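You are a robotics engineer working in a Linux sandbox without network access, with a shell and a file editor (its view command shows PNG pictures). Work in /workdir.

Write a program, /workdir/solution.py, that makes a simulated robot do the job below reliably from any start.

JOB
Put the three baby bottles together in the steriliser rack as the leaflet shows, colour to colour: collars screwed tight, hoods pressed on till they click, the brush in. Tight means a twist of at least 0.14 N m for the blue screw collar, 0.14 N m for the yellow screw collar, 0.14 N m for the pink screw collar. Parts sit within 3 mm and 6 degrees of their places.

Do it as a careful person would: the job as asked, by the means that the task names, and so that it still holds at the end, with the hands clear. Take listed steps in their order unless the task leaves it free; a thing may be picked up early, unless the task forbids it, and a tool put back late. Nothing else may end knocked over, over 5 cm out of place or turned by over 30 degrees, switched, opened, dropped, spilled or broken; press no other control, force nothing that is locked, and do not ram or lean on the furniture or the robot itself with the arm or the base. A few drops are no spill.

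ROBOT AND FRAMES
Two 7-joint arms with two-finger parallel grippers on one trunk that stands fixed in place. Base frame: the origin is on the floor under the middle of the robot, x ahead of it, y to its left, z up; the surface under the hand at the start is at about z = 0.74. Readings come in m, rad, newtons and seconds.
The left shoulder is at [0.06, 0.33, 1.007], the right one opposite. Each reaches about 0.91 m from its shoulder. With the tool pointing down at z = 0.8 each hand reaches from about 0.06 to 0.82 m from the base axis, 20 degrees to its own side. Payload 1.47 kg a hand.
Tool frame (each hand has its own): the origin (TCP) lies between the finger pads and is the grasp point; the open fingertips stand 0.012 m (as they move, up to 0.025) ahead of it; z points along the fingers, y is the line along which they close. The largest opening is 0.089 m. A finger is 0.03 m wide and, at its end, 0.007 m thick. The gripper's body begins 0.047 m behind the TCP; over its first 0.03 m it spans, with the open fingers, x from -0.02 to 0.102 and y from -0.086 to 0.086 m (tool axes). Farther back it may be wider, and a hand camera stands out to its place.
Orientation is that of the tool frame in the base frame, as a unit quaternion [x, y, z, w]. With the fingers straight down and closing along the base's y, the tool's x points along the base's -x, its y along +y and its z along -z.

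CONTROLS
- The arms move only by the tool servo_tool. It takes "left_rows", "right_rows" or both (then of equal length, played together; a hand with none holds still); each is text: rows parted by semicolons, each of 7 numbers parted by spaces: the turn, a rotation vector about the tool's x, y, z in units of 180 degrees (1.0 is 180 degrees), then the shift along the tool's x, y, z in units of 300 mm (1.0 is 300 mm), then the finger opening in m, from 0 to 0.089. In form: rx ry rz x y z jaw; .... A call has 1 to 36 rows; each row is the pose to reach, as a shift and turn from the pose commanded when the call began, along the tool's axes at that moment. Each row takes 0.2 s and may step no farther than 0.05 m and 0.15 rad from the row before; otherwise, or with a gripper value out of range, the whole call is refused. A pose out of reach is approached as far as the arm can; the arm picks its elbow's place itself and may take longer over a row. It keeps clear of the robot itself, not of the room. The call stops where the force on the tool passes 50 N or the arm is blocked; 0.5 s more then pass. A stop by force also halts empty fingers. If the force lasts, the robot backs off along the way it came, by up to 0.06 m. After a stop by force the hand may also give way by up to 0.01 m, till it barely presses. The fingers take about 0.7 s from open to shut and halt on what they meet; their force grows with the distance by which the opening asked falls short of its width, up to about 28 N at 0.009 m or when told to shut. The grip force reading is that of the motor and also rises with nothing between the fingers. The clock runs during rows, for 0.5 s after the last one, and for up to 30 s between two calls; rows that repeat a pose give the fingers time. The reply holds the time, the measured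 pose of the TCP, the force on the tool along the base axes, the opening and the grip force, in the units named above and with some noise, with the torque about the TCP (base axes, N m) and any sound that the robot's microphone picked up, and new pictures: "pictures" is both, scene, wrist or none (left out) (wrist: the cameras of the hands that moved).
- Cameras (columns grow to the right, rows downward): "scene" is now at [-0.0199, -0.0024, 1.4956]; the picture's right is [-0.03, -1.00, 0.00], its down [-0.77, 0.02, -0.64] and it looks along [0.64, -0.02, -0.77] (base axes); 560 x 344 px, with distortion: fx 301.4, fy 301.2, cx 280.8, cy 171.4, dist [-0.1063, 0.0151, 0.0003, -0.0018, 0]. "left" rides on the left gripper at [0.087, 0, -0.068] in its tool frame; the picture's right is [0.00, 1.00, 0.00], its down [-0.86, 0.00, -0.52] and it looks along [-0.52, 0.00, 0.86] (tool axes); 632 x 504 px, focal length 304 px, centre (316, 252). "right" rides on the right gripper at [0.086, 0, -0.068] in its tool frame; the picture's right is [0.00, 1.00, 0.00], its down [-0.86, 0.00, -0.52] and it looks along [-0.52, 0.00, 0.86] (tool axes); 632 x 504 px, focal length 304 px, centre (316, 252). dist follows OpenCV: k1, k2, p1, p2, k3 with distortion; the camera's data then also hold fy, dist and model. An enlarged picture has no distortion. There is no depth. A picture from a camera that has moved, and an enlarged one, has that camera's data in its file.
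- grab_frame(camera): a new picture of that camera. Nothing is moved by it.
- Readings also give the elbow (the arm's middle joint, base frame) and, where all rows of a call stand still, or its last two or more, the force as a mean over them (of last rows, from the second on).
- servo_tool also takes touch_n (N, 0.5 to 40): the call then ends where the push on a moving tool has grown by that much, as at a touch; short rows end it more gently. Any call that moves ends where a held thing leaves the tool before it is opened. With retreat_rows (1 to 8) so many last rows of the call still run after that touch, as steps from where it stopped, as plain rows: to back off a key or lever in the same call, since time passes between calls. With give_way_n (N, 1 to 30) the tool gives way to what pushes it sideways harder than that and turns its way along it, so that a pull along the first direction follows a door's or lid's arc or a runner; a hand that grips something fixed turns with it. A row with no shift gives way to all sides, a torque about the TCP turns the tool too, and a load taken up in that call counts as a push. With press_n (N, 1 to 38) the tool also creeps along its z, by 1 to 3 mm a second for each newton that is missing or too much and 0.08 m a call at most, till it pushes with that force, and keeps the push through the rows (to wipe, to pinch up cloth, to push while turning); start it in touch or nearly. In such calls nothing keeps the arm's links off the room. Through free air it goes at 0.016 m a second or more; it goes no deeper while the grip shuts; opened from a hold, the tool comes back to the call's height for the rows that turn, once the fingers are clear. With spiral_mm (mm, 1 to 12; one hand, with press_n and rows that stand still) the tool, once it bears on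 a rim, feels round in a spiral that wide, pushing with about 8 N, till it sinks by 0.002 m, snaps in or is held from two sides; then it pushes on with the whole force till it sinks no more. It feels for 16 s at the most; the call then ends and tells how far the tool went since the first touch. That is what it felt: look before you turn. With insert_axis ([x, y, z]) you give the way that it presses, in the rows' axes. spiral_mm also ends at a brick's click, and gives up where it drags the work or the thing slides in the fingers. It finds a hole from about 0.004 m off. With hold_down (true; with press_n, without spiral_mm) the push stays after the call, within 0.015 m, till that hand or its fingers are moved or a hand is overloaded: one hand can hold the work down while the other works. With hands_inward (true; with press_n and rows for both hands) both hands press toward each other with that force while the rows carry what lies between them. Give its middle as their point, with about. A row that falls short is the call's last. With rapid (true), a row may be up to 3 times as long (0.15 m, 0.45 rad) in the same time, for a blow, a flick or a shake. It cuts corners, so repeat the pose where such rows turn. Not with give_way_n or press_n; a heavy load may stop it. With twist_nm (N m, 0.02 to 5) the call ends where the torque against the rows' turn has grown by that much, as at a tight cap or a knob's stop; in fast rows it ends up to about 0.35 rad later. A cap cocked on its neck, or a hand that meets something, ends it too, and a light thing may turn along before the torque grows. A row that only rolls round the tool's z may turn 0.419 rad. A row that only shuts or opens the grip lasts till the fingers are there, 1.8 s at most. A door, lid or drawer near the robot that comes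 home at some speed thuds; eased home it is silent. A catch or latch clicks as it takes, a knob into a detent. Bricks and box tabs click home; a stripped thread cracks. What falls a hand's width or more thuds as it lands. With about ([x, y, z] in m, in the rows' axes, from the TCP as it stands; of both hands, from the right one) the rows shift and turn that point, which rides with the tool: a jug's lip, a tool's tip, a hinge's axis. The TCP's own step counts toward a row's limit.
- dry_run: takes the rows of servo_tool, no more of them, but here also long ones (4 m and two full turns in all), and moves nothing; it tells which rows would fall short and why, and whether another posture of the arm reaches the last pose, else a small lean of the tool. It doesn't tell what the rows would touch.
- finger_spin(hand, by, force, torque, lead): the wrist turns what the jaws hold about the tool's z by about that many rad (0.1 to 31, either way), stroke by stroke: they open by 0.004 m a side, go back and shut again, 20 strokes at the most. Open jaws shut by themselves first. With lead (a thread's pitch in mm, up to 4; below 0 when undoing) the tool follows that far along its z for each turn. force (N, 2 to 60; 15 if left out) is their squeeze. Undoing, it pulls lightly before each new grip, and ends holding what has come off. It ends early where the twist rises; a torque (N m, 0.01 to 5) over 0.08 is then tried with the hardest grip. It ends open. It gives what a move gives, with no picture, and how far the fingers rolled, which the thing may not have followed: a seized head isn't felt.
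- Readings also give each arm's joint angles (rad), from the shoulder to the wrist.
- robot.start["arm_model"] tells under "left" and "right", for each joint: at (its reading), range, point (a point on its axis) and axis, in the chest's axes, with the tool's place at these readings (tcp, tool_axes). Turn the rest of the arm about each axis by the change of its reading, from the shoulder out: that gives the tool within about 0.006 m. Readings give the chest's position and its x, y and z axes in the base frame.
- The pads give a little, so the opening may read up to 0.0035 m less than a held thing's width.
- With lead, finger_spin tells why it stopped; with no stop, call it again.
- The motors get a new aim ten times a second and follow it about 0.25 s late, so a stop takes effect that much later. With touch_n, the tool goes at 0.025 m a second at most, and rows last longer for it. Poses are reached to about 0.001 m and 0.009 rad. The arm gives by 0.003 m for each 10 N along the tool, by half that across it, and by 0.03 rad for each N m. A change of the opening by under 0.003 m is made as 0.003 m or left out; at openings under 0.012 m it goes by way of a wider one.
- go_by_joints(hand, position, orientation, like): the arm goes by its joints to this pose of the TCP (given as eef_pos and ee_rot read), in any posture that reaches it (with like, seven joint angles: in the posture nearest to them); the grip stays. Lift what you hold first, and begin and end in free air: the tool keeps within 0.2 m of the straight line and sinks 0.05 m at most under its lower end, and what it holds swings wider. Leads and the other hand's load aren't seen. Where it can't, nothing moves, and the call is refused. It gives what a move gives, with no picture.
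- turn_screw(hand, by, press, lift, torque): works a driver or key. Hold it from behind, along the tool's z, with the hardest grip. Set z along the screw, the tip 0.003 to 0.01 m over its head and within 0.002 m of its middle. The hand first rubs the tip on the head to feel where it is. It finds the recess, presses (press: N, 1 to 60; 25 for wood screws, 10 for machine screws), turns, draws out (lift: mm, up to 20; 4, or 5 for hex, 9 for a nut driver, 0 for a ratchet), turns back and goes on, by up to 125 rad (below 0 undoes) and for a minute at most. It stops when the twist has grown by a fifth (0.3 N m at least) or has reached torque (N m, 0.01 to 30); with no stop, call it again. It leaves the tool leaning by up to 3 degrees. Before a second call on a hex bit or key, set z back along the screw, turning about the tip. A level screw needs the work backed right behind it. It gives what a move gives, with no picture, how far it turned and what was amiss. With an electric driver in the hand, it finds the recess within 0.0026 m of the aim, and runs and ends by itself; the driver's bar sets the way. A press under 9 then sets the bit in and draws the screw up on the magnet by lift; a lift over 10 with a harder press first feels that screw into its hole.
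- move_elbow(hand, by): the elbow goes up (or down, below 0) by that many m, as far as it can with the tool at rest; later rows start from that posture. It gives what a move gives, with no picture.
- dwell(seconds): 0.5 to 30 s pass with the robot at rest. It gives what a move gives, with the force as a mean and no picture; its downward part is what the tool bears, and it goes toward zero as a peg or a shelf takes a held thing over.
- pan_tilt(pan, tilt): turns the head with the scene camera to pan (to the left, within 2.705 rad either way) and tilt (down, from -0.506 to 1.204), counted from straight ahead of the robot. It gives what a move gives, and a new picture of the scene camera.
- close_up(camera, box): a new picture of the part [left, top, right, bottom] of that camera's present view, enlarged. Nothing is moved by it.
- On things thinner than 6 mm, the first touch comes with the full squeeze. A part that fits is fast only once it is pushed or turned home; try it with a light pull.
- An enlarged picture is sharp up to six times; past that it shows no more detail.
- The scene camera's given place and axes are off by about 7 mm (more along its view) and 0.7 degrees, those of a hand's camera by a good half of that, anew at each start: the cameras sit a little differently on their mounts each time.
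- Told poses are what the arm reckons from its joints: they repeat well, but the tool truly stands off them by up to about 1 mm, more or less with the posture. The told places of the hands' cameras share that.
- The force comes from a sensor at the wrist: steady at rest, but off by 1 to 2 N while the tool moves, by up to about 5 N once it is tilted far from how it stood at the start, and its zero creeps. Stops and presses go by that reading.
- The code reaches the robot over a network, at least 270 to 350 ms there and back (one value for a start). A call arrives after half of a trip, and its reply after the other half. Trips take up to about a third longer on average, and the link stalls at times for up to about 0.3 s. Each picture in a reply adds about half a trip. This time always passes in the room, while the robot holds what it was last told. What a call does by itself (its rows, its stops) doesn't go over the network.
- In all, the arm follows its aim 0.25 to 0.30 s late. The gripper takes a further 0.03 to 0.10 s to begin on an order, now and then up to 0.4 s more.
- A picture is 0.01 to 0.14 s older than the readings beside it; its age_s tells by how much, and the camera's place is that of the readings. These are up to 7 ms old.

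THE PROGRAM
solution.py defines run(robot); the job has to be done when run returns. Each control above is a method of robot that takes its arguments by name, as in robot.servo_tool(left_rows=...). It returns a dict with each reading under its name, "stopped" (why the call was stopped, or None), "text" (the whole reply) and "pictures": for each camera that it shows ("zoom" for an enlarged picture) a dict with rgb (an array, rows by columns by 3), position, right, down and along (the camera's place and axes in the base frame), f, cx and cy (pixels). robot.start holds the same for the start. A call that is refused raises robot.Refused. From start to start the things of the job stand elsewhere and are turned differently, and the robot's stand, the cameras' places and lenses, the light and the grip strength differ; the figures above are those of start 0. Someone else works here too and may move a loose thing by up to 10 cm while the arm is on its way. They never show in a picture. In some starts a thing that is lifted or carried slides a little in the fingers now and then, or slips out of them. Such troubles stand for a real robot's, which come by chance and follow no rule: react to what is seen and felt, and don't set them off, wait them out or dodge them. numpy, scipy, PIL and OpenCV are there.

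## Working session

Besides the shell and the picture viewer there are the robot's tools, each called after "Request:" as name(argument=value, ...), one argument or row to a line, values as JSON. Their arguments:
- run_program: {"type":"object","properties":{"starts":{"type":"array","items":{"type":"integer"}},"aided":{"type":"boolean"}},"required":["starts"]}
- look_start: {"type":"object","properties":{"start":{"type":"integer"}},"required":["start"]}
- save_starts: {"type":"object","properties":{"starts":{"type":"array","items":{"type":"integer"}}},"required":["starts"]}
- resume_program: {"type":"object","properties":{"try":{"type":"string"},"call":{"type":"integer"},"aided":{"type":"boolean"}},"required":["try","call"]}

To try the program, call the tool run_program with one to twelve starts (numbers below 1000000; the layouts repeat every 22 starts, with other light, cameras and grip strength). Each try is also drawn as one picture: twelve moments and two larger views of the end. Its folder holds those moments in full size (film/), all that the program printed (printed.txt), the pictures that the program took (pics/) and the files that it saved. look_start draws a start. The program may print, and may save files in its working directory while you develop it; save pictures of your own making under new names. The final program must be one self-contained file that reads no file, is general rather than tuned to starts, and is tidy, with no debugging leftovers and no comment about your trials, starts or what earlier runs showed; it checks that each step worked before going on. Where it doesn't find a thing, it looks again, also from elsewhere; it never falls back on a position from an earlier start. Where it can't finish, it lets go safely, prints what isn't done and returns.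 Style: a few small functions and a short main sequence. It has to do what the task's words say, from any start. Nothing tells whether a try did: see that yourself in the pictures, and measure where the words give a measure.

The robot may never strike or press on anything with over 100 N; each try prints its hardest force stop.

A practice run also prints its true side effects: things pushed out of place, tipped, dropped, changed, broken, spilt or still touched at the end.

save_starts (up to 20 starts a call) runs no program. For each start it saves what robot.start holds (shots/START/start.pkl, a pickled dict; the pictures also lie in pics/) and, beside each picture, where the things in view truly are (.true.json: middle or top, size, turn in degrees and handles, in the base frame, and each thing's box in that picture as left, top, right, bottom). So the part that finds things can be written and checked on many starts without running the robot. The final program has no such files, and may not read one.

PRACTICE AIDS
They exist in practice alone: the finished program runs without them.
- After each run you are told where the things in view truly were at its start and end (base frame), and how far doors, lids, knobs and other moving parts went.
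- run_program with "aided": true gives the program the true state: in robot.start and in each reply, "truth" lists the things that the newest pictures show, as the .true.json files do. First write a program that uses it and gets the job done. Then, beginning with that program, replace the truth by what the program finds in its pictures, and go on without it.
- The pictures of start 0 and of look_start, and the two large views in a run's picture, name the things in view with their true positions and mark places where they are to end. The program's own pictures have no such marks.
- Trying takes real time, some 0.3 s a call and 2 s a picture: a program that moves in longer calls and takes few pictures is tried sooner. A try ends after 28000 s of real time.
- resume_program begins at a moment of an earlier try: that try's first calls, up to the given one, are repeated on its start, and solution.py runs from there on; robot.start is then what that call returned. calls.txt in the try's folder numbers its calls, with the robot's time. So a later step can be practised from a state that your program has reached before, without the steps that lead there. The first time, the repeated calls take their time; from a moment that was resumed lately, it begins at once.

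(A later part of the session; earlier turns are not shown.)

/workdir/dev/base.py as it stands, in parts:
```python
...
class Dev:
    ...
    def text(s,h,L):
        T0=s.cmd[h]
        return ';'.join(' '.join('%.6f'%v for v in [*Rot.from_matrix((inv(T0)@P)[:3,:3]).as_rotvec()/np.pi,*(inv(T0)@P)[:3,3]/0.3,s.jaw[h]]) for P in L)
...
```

Request:
run_program(
  starts=[1028,1011,1012,1013,1014,1015,1016,1017,1018,1019,1020,1021],
  aided=false,
)

```text
start 1028: the program ran to its end; ended at 1473 s after 487 calls; force stops 0; side effects: none; picture: runs/066_start1028/film.png
truly, at the start (base frame, m): blue baby bottle middle [0.679, -0.261, 0.808], turned -127.0 degrees; vent tube middle [0.462, 0.422, 0.759], turned -127.0 degrees; rubber teat middle [0.592, 0.438, 0.773], turned -128.0 degrees; yellow baby bottle middle [0.748, 0.242, 0.808], turned 94.0 degrees; vent tube middle [0.607, 0.25, 0.766], turned 170.0 degrees; rubber teat middle [0.798, 0.401, 0.767], turned -66.0 degrees; pink baby bottle middle [0.677, -0.027, 0.808], turned 100.0 degrees; vent tube middle [0.719, 0.146, 0.766], turned 65.0 degrees; rubber teat middle [0.538, 0.272, 0.773], turned -1.0 degrees; teat brush middle [0.75, -0.31, 0.808], turned -150.0 degrees; blue screw collar middle [0.544, -0.264, 0.766], turned -97.0 degrees; blue bottle hood middle [0.66, 0.403, 0.773], turned 7.0 degrees; yellow screw collar middle [0.611, -0.159, 0.766], turned -137.0 degrees; yellow bottle hood middle [0.446, 0.062, 0.77], turned 135.0 degrees; pink screw collar middle [0.446, -0.127, 0.763], turned -22.0 degrees; pink bottle hood middle [0.674, 0.332, 0.773], turned -73.0 degrees
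truly, at the end (base frame, m): blue baby bottle middle [0.544, 0.149, 0.816], turned -86.0 degrees; yellow baby bottle middle [0.544, 0.053, 0.816], turned 48.0 degrees; pink baby bottle middle [0.544, -0.041, 0.816], turned 97.0 degrees; teat brush middle [0.606, 0.007, 0.816], turned -112.0 degrees; blue screw collar middle [0.544, 0.149, 0.874], turned -72.0 degrees; blue bottle hood middle [0.544, 0.149, 0.904], turned -21.0 degrees; yellow screw collar middle [0.544, 0.053, 0.874], turned -125.0 degrees; yellow bottle hood middle [0.544, 0.053, 0.904], turned 156.0 degrees; pink screw collar middle [0.544, -0.041, 0.874], turned -33.0 degrees; pink bottle hood middle [0.544, -0.041, 0.904], turned -89.0 degrees
Looking again: the teat had to be moved first.
Looking again: the yellow hood had to be moved first.
All done.

start 1011: the program ran to its end; ended at 1343 s after 473 calls; force stops 0; side effects: none; picture: runs/066_start1011/film.png
truly, at the start (base frame, m): blue baby bottle middle [0.686, -0.207, 0.808], turned -104.0 degrees; vent tube middle [0.693, 0.313, 0.766], turned 9.0 degrees; rubber teat middle [0.453, 0.358, 0.767], turned 17.0 degrees; yellow baby bottle middle [0.719, 0.102, 0.808], turned -123.0 degrees; vent tube middle [0.467, 0.244, 0.759], turned -87.0 degrees; rubber teat middle [0.681, 0.238, 0.773], turned 48.0 degrees; pink baby bottle middle [0.743, -0.366, 0.808], turned -104.0 degrees; vent tube middle [0.425, 0.097, 0.758], turned 122.0 degrees; rubber teat middle [0.573, 0.168, 0.773], turned 67.0 degrees; teat brush middle [0.757, -0.136, 0.808], turned 28.0 degrees; blue screw collar middle [0.497, -0.323, 0.766], turned 13.0 degrees; blue bottle hood middle [0.768, 0.323, 0.773], turned 141.0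 degrees; yellow screw collar middle [0.485, -0.428, 0.766], turned 25.0 degrees; yellow bottle hood middle [0.615, -0.433, 0.773], turned -102.0 degrees; pink screw collar middle [0.705, -0.028, 0.766], turned -40.0 degrees; pink bottle hood middle [0.776, 0.236, 0.773], turned -163.0 degrees
truly, at the end (base frame, m): blue baby bottle middle [0.545, 0.049, 0.816], turned -88.0 degrees; yellow baby bottle middle [0.545, -0.047, 0.816], turned -151.0 degrees; pink baby bottle middle [0.545, -0.142, 0.816], turned -90.0 degrees; teat brush middle [0.607, -0.094, 0.816], turned 43.0 degrees; blue screw collar middle [0.545, 0.049, 0.874], turned 49.0 degrees; blue bottle hood middle [0.545, 0.049, 0.904], turned 119.0 degrees; yellow screw collar middle [0.545, -0.047, 0.874], turned 74.0 degrees; yellow bottle hood middle [0.545, -0.047, 0.904], turned -50.0 degrees; pink screw collar middle [0.545, -0.142, 0.874], turned -44.0 degrees; pink bottle hood middle [0.545, -0.142, 0.904], turned 159.0 degrees
Looking again: the teat is not where it was.
All done.

start 1012: the program ran to its end; ended at 1441 s after 477 calls; force stops 0; side effects: none; picture: runs/066_start1012/film.png
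truly, at the start (base frame, m): blue baby bottle middle [0.625, -0.441, 0.768], turned 180.0 degrees; vent tube middle [0.739, 0.248, 0.766], turned 45.0 degrees; rubber teat middle [0.577, 0.398, 0.773], turned -179.0 degrees; yellow baby bottle middle [0.667, 0.245, 0.808], turned 89.0 degrees; vent tube middle [0.448, 0.022, 0.777], turned -136.0 degrees; rubber teat middle [0.655, 0.392, 0.773], turned 11.0 degrees; pink baby bottle middle [0.757, -0.279, 0.808], turned -118.0 degrees; vent tube middle [0.782, 0.475, 0.754], turned -56.0 degrees; rubber teat middle [0.464, 0.316, 0.773], turned 25.0 degrees; teat brush middle [0.643, -0.157, 0.808], turned -163.0 degrees; blue screw collar middle [0.462, -0.157, 0.766], turned 25.0 degrees; blue bottle hood middle [0.679, 0.161, 0.773], turned -109.0 degrees; yellow screw collar middle [0.493, -0.361, 0.762], turned 17.0 degrees; yellow bottle hood middle [0.602, -0.222, 0.773], turned 67.0 degrees; pink screw collar middle [0.448, -0.265, 0.764], turned 138.0 degrees; pink bottle hood middle [0.552, 0.326, 0.773], turned -2.0 degrees
truly, at the end (base frame, m): blue baby bottle middle [0.546, 0.149, 0.816], turned 25.0 degrees; yellow baby bottle middle [0.545, 0.054, 0.816], turned 68.0 degrees; pink baby bottle middle [0.544, -0.041, 0.816], turned -92.0 degrees; teat brush middle [0.607, 0.007, 0.816], turned -139.0 degrees; blue screw collar middle [0.546, 0.149, 0.874], turned 49.0 degrees; blue bottle hood middle [0.546, 0.149, 0.904], turned -105.0 degrees; yellow screw collar middle [0.545, 0.054, 0.874], turned 122.0 degrees; yellow bottle hood middle [0.545, 0.054, 0.904], turned 98.0 degrees; pink screw collar middle [0.544, -0.041, 0.874], turned 64.0 degrees; pink bottle hood middle [0.544,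 -0.041, 0.904], turned -32.0 degrees
Looking again: the blue bottle is not where it was.
Looking again: the part does not sit in its place.
All done.

start 1013: the program ran to its end; ended at 1401 s after 479 calls; force stops 0; side effects: none; picture: runs/066_start1013/film.png
truly, at the start (base frame, m): blue baby bottle middle [0.681, -0.312, 0.808], turned 89.0 degrees; vent tube middle [0.553, 0.405, 0.766], turned -168.0 degrees; yellow baby bottle middle [0.677, 0.178, 0.808], turned -173.0 degrees; vent tube middle [0.672, 0.414, 0.766], turned -51.0 degrees; rubber teat middle [0.414, 0.332, 0.752], turned -103.0 degrees; pink baby bottle middle [0.69, -0.046, 0.808], turned 170.0 degrees; vent tube middle [0.452, 0.02, 0.777], turned -169.0 degrees; rubber teat middle [0.626, 0.263, 0.773], turned -25.0 degrees; teat brush middle [0.823, -0.209, 0.796], turned 30.0 degrees; blue screw collar middle [0.501, -0.137, 0.766], turned 119.0 degrees; blue bottle hood middle [0.683, 0.042, 0.773], turned -148.0 degrees; yellow screw collar middle [0.464, -0.347, 0.762], turned -77.0 degrees; yellow bottle hood middle [0.614, -0.298, 0.773], turned -88.0 degrees; pink screw collar middle [0.616, -0.222, 0.766], turned 178.0 degrees; pink bottle hood middle [0.763, 0.434, 0.773], turned 176.0 degrees; steriliser rack middle [0.565, 0.053, 0.77], turned -90.0 degrees
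truly, at the end (base frame, m): blue baby bottle middle [0.542, 0.149, 0.816], turned 136.0 degrees; yellow baby bottle middle [0.543, 0.054, 0.816], turned 158.0 degrees; pink baby bottle middle [0.543, -0.041, 0.816], turned 163.0 degrees; teat brush middle [0.604, 0.006, 0.816], turned 54.0 degrees; blue screw collar middle [0.542, 0.149, 0.874], turned 166.0 degrees; blue bottle hood middle [0.542, 0.149, 0.904], turned -128.0 degrees; yellow screw collar middle [0.543, 0.054, 0.874], turned 29.0 degrees; yellow bottle hood middle [0.543, 0.054, 0.904], turned -43.0 degrees; pink screw collar middle [0.543, -0.041, 0.874], turned -176.0 degrees; pink bottle hood middle [0.543, -0.041, 0.904], turned 131.0 degrees
Looking again: the teat had to be moved first.
Looking again: the teat is not where it was.
All done.

start 1014: the program ran to its end; ended at 1374 s after 459 calls; force stops 0; side effects: none; picture: runs/066_start1014/film.png
truly, at the start (base frame, m): blue baby bottle middle [0.689, -0.193, 0.808], turned -36.0 degrees; vent tube middle [0.65, 0.195, 0.766], turned -152.0 degrees; rubber teat middle [0.733, 0.28, 0.773], turned -160.0 degrees; yellow baby bottle middle [0.723, 0.193, 0.808], turned -90.0 degrees; vent tube middle [0.673, 0.339, 0.766], turned -145.0 degrees; rubber teat middle [0.439, 0.337, 0.767], turned -26.0 degrees; pink baby bottle middle [0.712, -0.37, 0.808], turned -145.0 degrees; vent tube middle [0.609, 0.409, 0.777], turned -6.0 degrees; rubber teat middle [0.722, -0.012, 0.773], turned 123.0 degrees; teat brush middle [0.757, -0.099, 0.808], turned -32.0 degrees; blue screw collar middle [0.446, -0.248, 0.763], turned -90.0 degrees; blue bottle hood middle [0.723, 0.093, 0.773], turned 90.0 degrees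; yellow screw collar middle [0.463, -0.162, 0.766], turned 94.0 degrees; yellow bottle hood middle [0.443, -0.365, 0.769], turned 23.0 degrees; pink screw collar middle [0.443, -0.023, 0.762], turned -105.0 degrees; pink bottle hood middle [0.789, 0.356, 0.77], turned 171.0 degrees
truly, at the end (base frame, m): blue baby bottle middle [0.544, 0.099, 0.816], turned 20.0 degrees; yellow baby bottle middle [0.544, 0.004, 0.816], turned -110.0 degrees; pink baby bottle middle [0.544, -0.091, 0.816], turned -117.0 degrees; teat brush middle [0.606, -0.043, 0.816], turned -11.0 degrees; blue screw collar middle [0.544, 0.099, 0.874], turned 28.0 degrees; blue bottle hood middle [0.544, 0.099, 0.904], turned 73.0 degrees; yellow screw collar middle [0.544, 0.004, 0.874], turned 131.0 degrees; yellow bottle hood middle [0.544, 0.004, 0.904], turned 127.0 degrees; pink screw collar middle [0.544, -0.091, 0.874], turned -122.0 degrees; pink bottle hood middle [0.544, -0.091, 0.904], turned 173.0 degrees
Looking again: stopped in row 4 (right hand): the held thing left the tool; the commanded pose is now the measured one.
All done.

start 1015: the program ran to its end; ended at 1342 s after 457 calls; force stops 0; side effects: none; picture: runs/066_start1015/film.png
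truly, at the start (base frame, m): blue baby bottle middle [0.741, -0.156, 0.808], turned 77.0 degrees; vent tube middle [0.539, 0.443, 0.759], turned -166.0 degrees; rubber teat middle [0.638, 0.422, 0.773], turned -146.0 degrees; yellow baby bottle middle [0.603, 0.336, 0.808], turned -108.0 degrees; vent tube middle [0.549, 0.256, 0.766], turned 152.0 degrees; rubber teat middle [0.464, 0.214, 0.773], turned 76.0 degrees; pink baby bottle middle [0.751, -0.275, 0.808], turned 178.0 degrees; vent tube middle [0.466, 0.123, 0.759], turned -72.0 degrees; rubber teat middle [0.443, 0.032, 0.768], turned 138.0 degrees; teat brush middle [0.737, -0.333, 0.808], turned 10.0 degrees; blue screw collar middle [0.451, -0.268, 0.765], turned 135.0 degrees; blue bottle hood middle [0.693, 0.167, 0.773], turned -7.0 degrees; yellow screw collar middle [0.467, -0.136, 0.766], turned -54.0 degrees; yellow bottle hood middle [0.745, 0.038, 0.773], turned 117.0 degrees; pink screw collar middle [0.621, -0.233, 0.766], turned -114.0 degrees; pink bottle hood middle [0.72, 0.371, 0.773], turned -10.0 degrees
truly, at the end (base frame, m): blue baby bottle middle [0.545, 0.148, 0.816], turned 107.0 degrees; yellow baby bottle middle [0.545, 0.053, 0.816], turned -158.0 degrees; pink baby bottle middle [0.545, -0.042, 0.816], turned -155.0 degrees; teat brush middle [0.606, 0.006, 0.816], turned -5.0 degrees; blue screw collar middle [0.545, 0.148, 0.874], turned -53.0 degrees; blue bottle hood middle [0.545, 0.148, 0.904], turned -4.0 degrees; yellow screw collar middle [0.545, 0.053, 0.874], turned -36.0 degrees; yellow bottle hood middle [0.545, 0.053, 0.904], turned 126.0 degrees; pink screw collar middle [0.545, -0.042, 0.874], turned -94.0 degrees; pink bottle hood middle [0.545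, -0.042, 0.904], turned -40.0 degrees
Looking again: the part does not sit in its place.
All done.

start 1016: the program ran to its end; ended at 1258 s after 444 calls; force stops 0; side effects: none; picture: runs/066_start1016/film.png
truly, at the start (base frame, m): blue baby bottle middle [0.728, -0.152, 0.808], turned 83.0 degrees; vent tube middle [0.538, 0.366, 0.766], turned 66.0 degrees; rubber teat middle [0.647, 0.366, 0.773], turned -4.0 degrees; yellow baby bottle middle [0.77, 0.381, 0.808], turned 27.0 degrees; vent tube middle [0.701, 0.216, 0.766], turned -113.0 degrees; rubber teat middle [0.439, 0.199, 0.767], turned 24.0 degrees; pink baby bottle middle [0.657, -0.302, 0.808], turned 123.0 degrees; vent tube middle [0.736, -0.041, 0.766], turned -128.0 degrees; rubber teat middle [0.465, -0.039, 0.773], turned 18.0 degrees; teat brush middle [0.736, -0.367, 0.808], turned -15.0 degrees; blue screw collar middle [0.539, -0.226, 0.766], turned -157.0 degrees; blue bottle hood middle [0.589, 0.283, 0.773], turned -50.0 degrees; yellow screw collar middle [0.571, -0.361, 0.766], turned 23.0 degrees; yellow bottle hood middle [0.613, -0.175, 0.773], turned 93.0 degrees; pink screw collar middle [0.445, -0.234, 0.763], turned 2.0 degrees; pink bottle hood middle [0.691, 0.295, 0.773], turned 11.0 degrees
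truly, at the end (base frame, m): blue baby bottle middle [0.545, 0.098, 0.816], turned 114.0 degrees; yellow baby bottle middle [0.545, 0.003, 0.816], turned -19.0 degrees; pink baby bottle middle [0.545, -0.092, 0.816], turned 155.0 degrees; vent tube middle [0.544, 0.003, 0.851], turned -63.0 degrees; teat brush middle [0.606, -0.044, 0.816], turned 12.0 degrees; blue screw collar middle [0.545, 0.098, 0.874], turned -127.0 degrees; blue bottle hood middle [0.545, 0.098, 0.904], turned -74.0 degrees; yellow screw collar middle [0.545, 0.003, 0.874], turned 54.0 degrees; yellow bottle hood middle [0.545, 0.003, 0.904], turned 88.0 degrees; pink screw collar middle [0.545, -0.092, 0.874], turned 4.0 degrees; pink bottle hood middle [0.545, -0.092, 0.904], turned -22.0 degrees
All done.

start 1017: the program ran to its end; ended at 1431 s after 476 calls; force stops 0; side effects: none; picture: runs/066_start1017/film.png
truly, at the start (base frame, m): blue baby bottle middle [0.711, -0.199, 0.808], turned 6.0 degrees; vent tube middle [0.53, 0.341, 0.766], turned 96.0 degrees; rubber teat middle [0.557, 0.274, 0.773], turned 3.0 degrees; yellow baby bottle middle [0.754, 0.32, 0.808], turned -170.0 degrees; vent tube middle [0.669, 0.352, 0.76], turned 17.0 degrees; rubber teat middle [0.438, 0.31, 0.767], turned 92.0 degrees; pink baby bottle middle [0.82, -0.32, 0.796], turned -58.0 degrees; vent tube middle [0.463, 0.207, 0.766], turned 4.0 degrees; rubber teat middle [0.606, 0.129, 0.773], turned -1.0 degrees; teat brush middle [0.755, -0.281, 0.808], turned -175.0 degrees; blue screw collar middle [0.554, -0.341, 0.766], turned 175.0 degrees; blue bottle hood middle [0.643, 0.217, 0.773], turned -165.0 degrees; yellow screw collar middle [0.445, -0.379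, 0.763], turned -68.0 degrees; yellow bottle hood middle [0.634, -0.406, 0.773], turned 46.0 degrees; pink screw collar middle [0.446, -0.274, 0.763], turned -88.0 degrees; pink bottle hood middle [0.725, 0.065, 0.773], turned 9.0 degrees
truly, at the end (base frame, m): blue baby bottle middle [0.545, 0.049, 0.816], turned 30.0 degrees; vent tube middle [0.545, -0.141, 0.851], turned 107.0 degrees; yellow baby bottle middle [0.545, -0.046, 0.816], turned 137.0 degrees; pink baby bottle middle [0.545, -0.141, 0.816], turned -40.0 degrees; teat brush middle [0.608, -0.094, 0.816], turned -145.0 degrees; blue screw collar middle [0.545, 0.049, 0.874], turned -147.0 degrees; blue bottle hood middle [0.545, 0.049, 0.904], turned -166.0 degrees; yellow screw collar middle [0.545, -0.046, 0.874], turned 47.0 degrees; yellow bottle hood middle [0.545, -0.046, 0.904], turned 84.0 degrees; pink screw collar middle [0.545, -0.141, 0.874], turned 11.0 degrees; pink bottle hood middle [0.545, -0.141, 0.904], turned -14.0 degrees
Looking again: no brush is to be seen.
Looking again: the part does not sit in its place.
All done.

start 1018: the program ran to its end; ended at 1244 s after 438 calls; force stops 0; side effects: none; picture: runs/066_start1018/film.png
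truly, at the start (base frame, m): blue baby bottle middle [0.729, -0.141, 0.808], turned -111.0 degrees; vent tube middle [0.524, 0.413, 0.777], turned 41.0 degrees; rubber teat middle [0.724, 0.287, 0.773], turned 9.0 degrees; yellow baby bottle middle [0.603, 0.389, 0.808], turned 117.0 degrees; vent tube middle [0.663, 0.06, 0.766], turned 3.0 degrees; rubber teat middle [0.442, 0.307, 0.767], turned 174.0 degrees; pink baby bottle middle [0.699, -0.358, 0.808], turned 15.0 degrees; vent tube middle [0.655, 0.305, 0.766], turned 16.0 degrees; rubber teat middle [0.439, -0.044, 0.767], turned -108.0 degrees; teat brush middle [0.723, -0.077, 0.808], turned 90.0 degrees; blue screw collar middle [0.473, -0.343, 0.766], turned 76.0 degrees; blue bottle hood middle [0.649, 0.213, 0.773], turned 84.0 degrees; yellow screw collar middle [0.513, -0.221, 0.766], turned -36.0 degrees; yellow bottle hood middle [0.59, -0.31, 0.773], turned -149.0 degrees; pink screw collar middle [0.6, -0.407, 0.764], turned -161.0 degrees; pink bottle hood middle [0.733, 0.391, 0.773], turned 30.0 degrees
truly, at the end (base frame, m): blue baby bottle middle [0.543, 0.098, 0.816], turned -94.0 degrees; vent tube middle [0.543, 0.003, 0.851], turned -38.0 degrees; yellow baby bottle middle [0.543, 0.003, 0.816], turned 69.0 degrees; pink baby bottle middle [0.543, -0.091, 0.816], turned 41.0 degrees; teat brush middle [0.604, -0.044, 0.816], turned 48.0 degrees; blue screw collar middle [0.543, 0.098, 0.874], turned 119.0 degrees; blue bottle hood middle [0.543, 0.098, 0.904], turned 79.0 degrees; yellow screw collar middle [0.543, 0.003, 0.874], turned -21.0 degrees; yellow bottle hood middle [0.543, 0.003, 0.904], turned -107.0 degrees; pink screw collar middle [0.543, -0.091, 0.874],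 turned -71.0 degrees; pink bottle hood middle [0.543, -0.091, 0.904], turned -28.0 degrees
All done.

start 1019: the program ran to its end; ended at 1478 s after 509 calls; force stops 0; side effects: none; picture: runs/066_start1019/film.png
truly, at the start (base frame, m): blue baby bottle middle [0.727, -0.112, 0.808], turned -14.0 degrees; vent tube middle [0.706, 0.464, 0.766], turned 96.0 degrees; rubber teat middle [0.491, 0.338, 0.773], turned -165.0 degrees; yellow baby bottle middle [0.693, 0.088, 0.808], turned 15.0 degrees; vent tube middle [0.642, 0.311, 0.766], turned 127.0 degrees; rubber teat middle [0.569, 0.275, 0.773], turned 83.0 degrees; pink baby bottle middle [0.697, -0.246, 0.808], turned 79.0 degrees; vent tube middle [0.451, 0.074, 0.777], turned -28.0 degrees; rubber teat middle [0.681, 0.381, 0.773], turned 15.0 degrees; teat brush middle [0.723, 0.023, 0.808], turned 90.0 degrees; blue screw collar middle [0.469, -0.133, 0.766], turned 142.0 degrees; blue bottle hood middle [0.759, 0.384, 0.773], turned 32.0 degrees; yellow screw collar middle [0.516, -0.263, 0.766], turned 84.0 degrees; yellow bottle hood middle [0.609, -0.294, 0.773], turned 117.0 degrees; pink screw collar middle [0.608, -0.092, 0.766], turned 90.0 degrees; pink bottle hood middle [0.442, 0.19, 0.769], turned -2.0 degrees
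truly, at the end (base frame, m): blue baby bottle middle [0.545, 0.198, 0.816], turned 20.0 degrees; yellow baby bottle middle [0.545, 0.103, 0.816], turned 4.0 degrees; vent tube middle [0.545, 0.008, 0.851], turned 91.0 degrees; pink baby bottle middle [0.544, 0.008, 0.816], turned 96.0 degrees; teat brush middle [0.607, 0.055, 0.816], turned 100.0 degrees; blue screw collar middle [0.545, 0.198, 0.874], turned 124.0 degrees; blue bottle hood middle [0.545, 0.198, 0.904], turned 24.0 degrees; yellow screw collar middle [0.545, 0.103, 0.874], turned 121.0 degrees; yellow bottle hood middle [0.545, 0.103, 0.904], turned -170.0 degrees; pink screw collar middle [0.544, 0.008, 0.874], turned 123.0 degrees; pink bottle hood middle [0.544, 0.008, 0.904], turned -79.0 degrees
Looking again: stopped in row 4 (right hand): the held thing left the tool; the commanded pose is now the measured one.
Looking again: the pink collar is not where it was.
Looking again: stopped in row 3 (left hand): the held thing left the tool; the commanded pose is now the measured one.
Looking again: the pink hood had to be moved first.
All done.

start 1020: the program ran to its end; ended at 1299 s after 458 calls; force stops 0; side effects: none; picture: runs/066_start1020/film.png
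truly, at the start (base frame, m): blue baby bottle middle [0.745, -0.152, 0.808], turned -18.0 degrees; vent tube middle [0.452, 0.393, 0.754], turned -119.0 degrees; rubber teat middle [0.676, 0.32, 0.773], turned -75.0 degrees; yellow baby bottle middle [0.678, 0.246, 0.808], turned 156.0 degrees; vent tube middle [0.745, 0.371, 0.766], turned -122.0 degrees; rubber teat middle [0.713, 0.119, 0.773], turned 9.0 degrees; pink baby bottle middle [0.758, -0.375, 0.808], turned 26.0 degrees; vent tube middle [0.748, 0.28, 0.766], turned 95.0 degrees; rubber teat middle [0.515, -0.033, 0.773], turned -88.0 degrees; teat brush middle [0.822, -0.241, 0.808], turned 100.0 degrees; blue screw collar middle [0.5, -0.256, 0.764], turned -72.0 degrees; blue bottle hood middle [0.789, 0.158, 0.773], turned 117.0 degrees; yellow screw collar middle [0.629, -0.369, 0.766], turned -121.0 degrees; yellow bottle hood middle [0.661, -0.246, 0.773], turned 24.0 degrees; pink screw collar middle [0.784, -0.023, 0.766], turned -146.0 degrees; pink bottle hood middle [0.573, 0.314, 0.773], turned -80.0 degrees
truly, at the end (base frame, m): blue baby bottle middle [0.594, 0.097, 0.816], turned 12.0 degrees; vent tube middle [0.595, -0.091, 0.851], turned 154.0 degrees; yellow baby bottle middle [0.595, 0.002, 0.816], turned 134.0 degrees; vent tube middle [0.594, 0.002, 0.851], turned 114.0 degrees; pink baby bottle middle [0.595, -0.092, 0.816], turned 55.0 degrees; teat brush middle [0.656, -0.044, 0.816], turned 134.0 degrees; blue screw collar middle [0.594, 0.097, 0.874], turned 31.0 degrees; blue bottle hood middle [0.594, 0.097, 0.904], turned 118.0 degrees; yellow screw collar middle [0.595, 0.002, 0.874], turned -100.0 degrees; yellow bottle hood middle [0.595, 0.002, 0.904],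 turned 64.0 degrees; pink screw collar middle [0.595, -0.092, 0.874], turned -92.0 degrees; pink bottle hood middle [0.595, -0.092, 0.904], turned -44.0 degrees
All done.

start 1021: the program ran to its end; ended at 1276 s after 449 calls; force stops 0; side effects: none; picture: runs/066_start1021/film.png
truly, at the start (base frame, m): blue baby bottle middle [0.702, -0.22, 0.808], turned 27.0 degrees; vent tube middle [0.742, 0.431, 0.766], turned -78.0 degrees; rubber teat middle [0.615, 0.418, 0.773], turned 111.0 degrees; yellow baby bottle middle [0.712, 0.285, 0.808], turned 86.0 degrees; vent tube middle [0.57, 0.564, 0.777], turned 4.0 degrees; pink baby bottle middle [0.752, -0.133, 0.808], turned -166.0 degrees; vent tube middle [0.696, 0.354, 0.766], turned -107.0 degrees; rubber teat middle [0.461, 0.19, 0.773], turned -21.0 degrees; teat brush middle [0.708, 0.035, 0.808], turned 20.0 degrees; blue screw collar middle [0.464, -0.113, 0.766], turned -123.0 degrees; blue bottle hood middle [0.739, 0.185, 0.773], turned 24.0 degrees; yellow screw collar middle [0.476, -0.217, 0.766], turned 50.0 degrees; yellow bottle hood middle [0.623, -0.122, 0.773], turned 90.0 degrees; pink screw collar middle [0.589, -0.217, 0.766], turned -52.0 degrees; pink bottle hood middle [0.649, 0.536, 0.773], turned 139.0 degrees; steriliser rack middle [0.565, 0.153, 0.77], turned -90.0 degrees
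truly, at the end (base frame, m): blue baby bottle middle [0.545, 0.248, 0.816], turned 72.0 degrees; yellow baby bottle middle [0.545, 0.153, 0.816], turned 65.0 degrees; pink baby bottle middle [0.545, 0.058, 0.816], turned -151.0 degrees; teat brush middle [0.608, 0.106, 0.816], turned 34.0 degrees; blue screw collar middle [0.545, 0.248, 0.874], turned -85.0 degrees; blue bottle hood middle [0.545, 0.248, 0.904], turned 38.0 degrees; yellow screw collar middle [0.545, 0.153, 0.874], turned 123.0 degrees; yellow bottle hood middle [0.545, 0.153, 0.904], turned 123.0 degrees; pink screw collar middle [0.545, 0.058, 0.874], turned -32.0 degrees; pink bottle hood middle [0.545, 0.058, 0.904], turned 102.0 degrees
All done.
```

```bash
cd /workdir; ls runs/066_start1014/film; python3 - <<'E'
import os,json,glob
from PIL import Image, ImageDraw
S=[1028,*range(1011,1022)]
W,H=420,335
im=Image.new('RGB',(W*4,H*3))
for i,s in enumerate(S):
    d=f'runs/066_start{s}/pics'
    L=sorted(f for f in os.listdir(d) if f.endswith('left.png'))
    a=Image.open(f'{d}/{L[-1]}').convert('RGB').resize((W,H)); ImageDraw.Draw(a).text((4,4),f'{s} {L[-1]}',fill=(255,255,0)); im.paste(a,((i%4)*W,(i//4)*H))
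im.save('/tmp/ends.png')
for s in (1014,1019):
    d=f'runs/066_start{s}/pics'
    L={int(f[:3]) for f in os.listdir(d) if f.endswith('left.png')}; R={int(f[:3]) for f in os.listdir(d) if f.endswith('right.png')}
    print(s,' '.join(f"{n}{'B' if n in L and n in R else 'l' if n in L else 'r'}" for n in sorted(L|R)))
E
```

```text
00_0s.png
01_66s.png
02_103s.png
03_154s.png
04_216s.png
05_342s.png
06_429s.png
07_598s.png
08_828s.png
09_1026s.png
10_1200s.png
11_1374s.png
1014 0B 1B 2B 4B 5B 7B 8B 13r 16r 20r 24r 26r 32r 36l 39l 43l 47l 48l 54l 58r 59r 63r 67r 68r 74r 76r 77r 81r 83r 86B 87B 89B 90B 91B 92B 96r 97r 101r 104r 105r 110r 114l 115l 118l 122l 123l 128l 130l 131l 137l 139l 140l 144l 148l 149l 154l 157r 158r 164r 167l 168l 172l 175l 176l 181l 183l 184l 189l 192l 193l 196l 199l 200l 205l 207l 208l 211l 215l 216l 220l 223r 224r 228r 231r 232r 236r 239r 240r 243r 246r 247r 252r 254r 255r 258r 261r 262r 267r 270l 271l 274l 277l 279l 283l 286r 287r 292l 293l 332l 335r 339l 340l 344r 345r 384r 387l 392r 393r 397l 398l 435l 439r 442r 443r 446r 449r 450r 454r 457l 458l 462l 465l 466l 470l 472l 473l 476l 478l 479l 484l 486l 487l 490l 493r 494r 497r 500l 501l 504l 507B 508B 509B 510B 511B 512B
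1019 0B 1B 2B 4B 5B 7B 8B 13l 16l 20l 24l 25l 31l 34l 36l 40l 44l 46l 52l 56r 57r 61r 65r 66r 72r 74r 77r 81r 84r 86r 91r 94r 95r 98r 102r 103r 108r 112l 113l 119l 121l 122l 126l 129l 130l 135l 139r 140r 145r 149l 150l 153l 158l 159l 163l 167l 168l 173l 176l 177l 180l 183l 184l 189l 191l 192l 196l 199l 200l 204l 207l 208l 211l 214l 215l 220l 223r 224r 227r 229r 232B 233B 234B 235B 236B 237B 241r 242r 244r 246B 247B 248B 249B 250B 252B 255l 256l 259l 263l 265B 266B 267B 268B 269B 270B 274r 275r 278r 281r 282r 286r 289r 290r 293r 296r 297r 301r 305l 306l 309l 312l 313l 318l 321r 322r 326l 327l 367l 370r 373r 374r 379l 380l 418l 422r 425r 426r 429r 432r 436r 438B 439B 441B 442B 443B 444B 447r 448r 452l 453l 492l 495r 498r 499r 502r 505r 506r 510r 512r 513r 517r 520r 521r 525r 528l 529l 532l 534l 535l 539l 542l 543l 546l 548l 549l 552l 554l 555l 558l 560B 561B 562B 563B 564B 565B
```

View /tmp/ends.png

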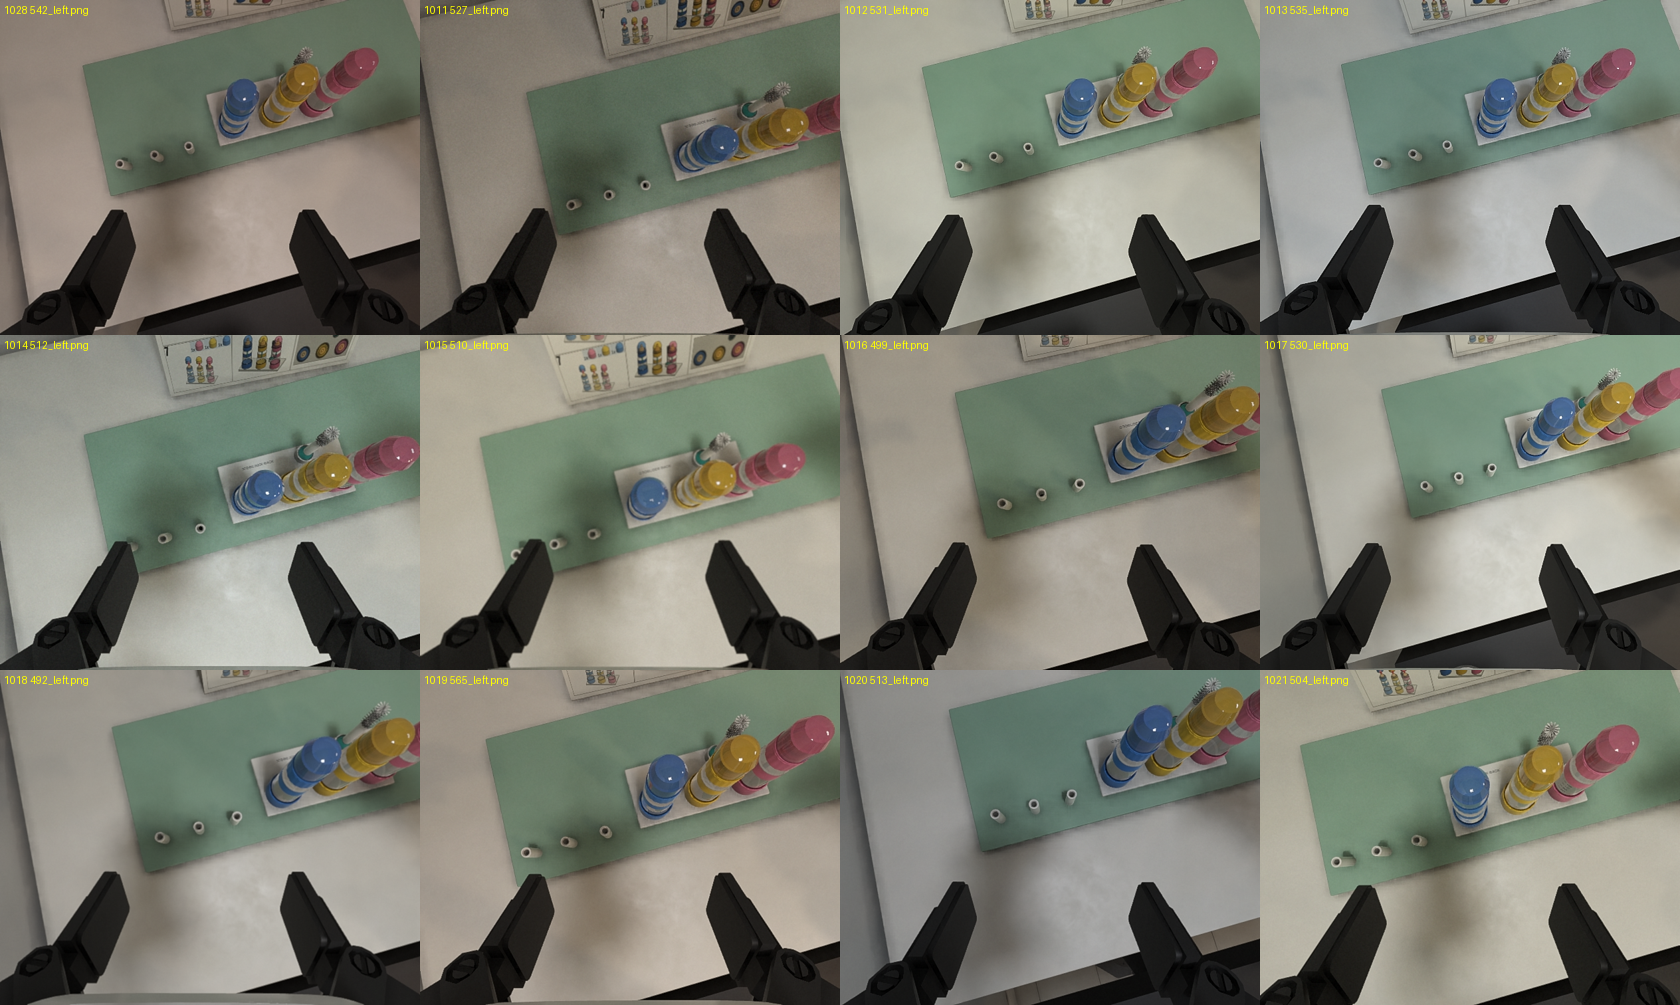

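```bash
cd /workdir; python3 - <<'E'
import os,json
from PIL import Image, ImageDraw
items=[(1014,'081_right'),(1014,'083_right'),(1014,'096_right'),(1019,'227_right'),(1019,'229_right'),(1019,'259_left'),(1019,'263_left'),(1019,'305_left')]
for s in (1012,1015,1017):
    d=f'runs/066_start{s}/pics'
    L={int(f[:3]) for f in os.listdir(d) if f.endswith('left.png')}; R={int(f[:3]) for f in os.listdir(d) if f.endswith('right.png')}
    seq=sorted(L|R); B=[n in L and n in R for n in seq]
    pre=[seq[i] for i in range(len(seq)-1) if not B[i] and B[i+1]][:-1]; print(s,pre)
    items+=[(s,f"{n:03d}_{'left' if n in L else 'right'}") for n in pre]
W,H=420,335
im=Image.new('RGB',(W*4,H*((len(items)+3)//4)))
for i,(s,n) in enumerate(items):
    a=Image.open(f'runs/066_start{s}/pics/{n}.png').convert('RGB').resize((W,H)); ImageDraw.Draw(a).text((4,4),f'{s} {n}',fill=(255,255,0)); im.paste(a,((i%4)*W,(i//4)*H))
im.save('/tmp/slips.png')
E
```

```text
1012 [78, 188]
1015 [120]
1017 [156]
```

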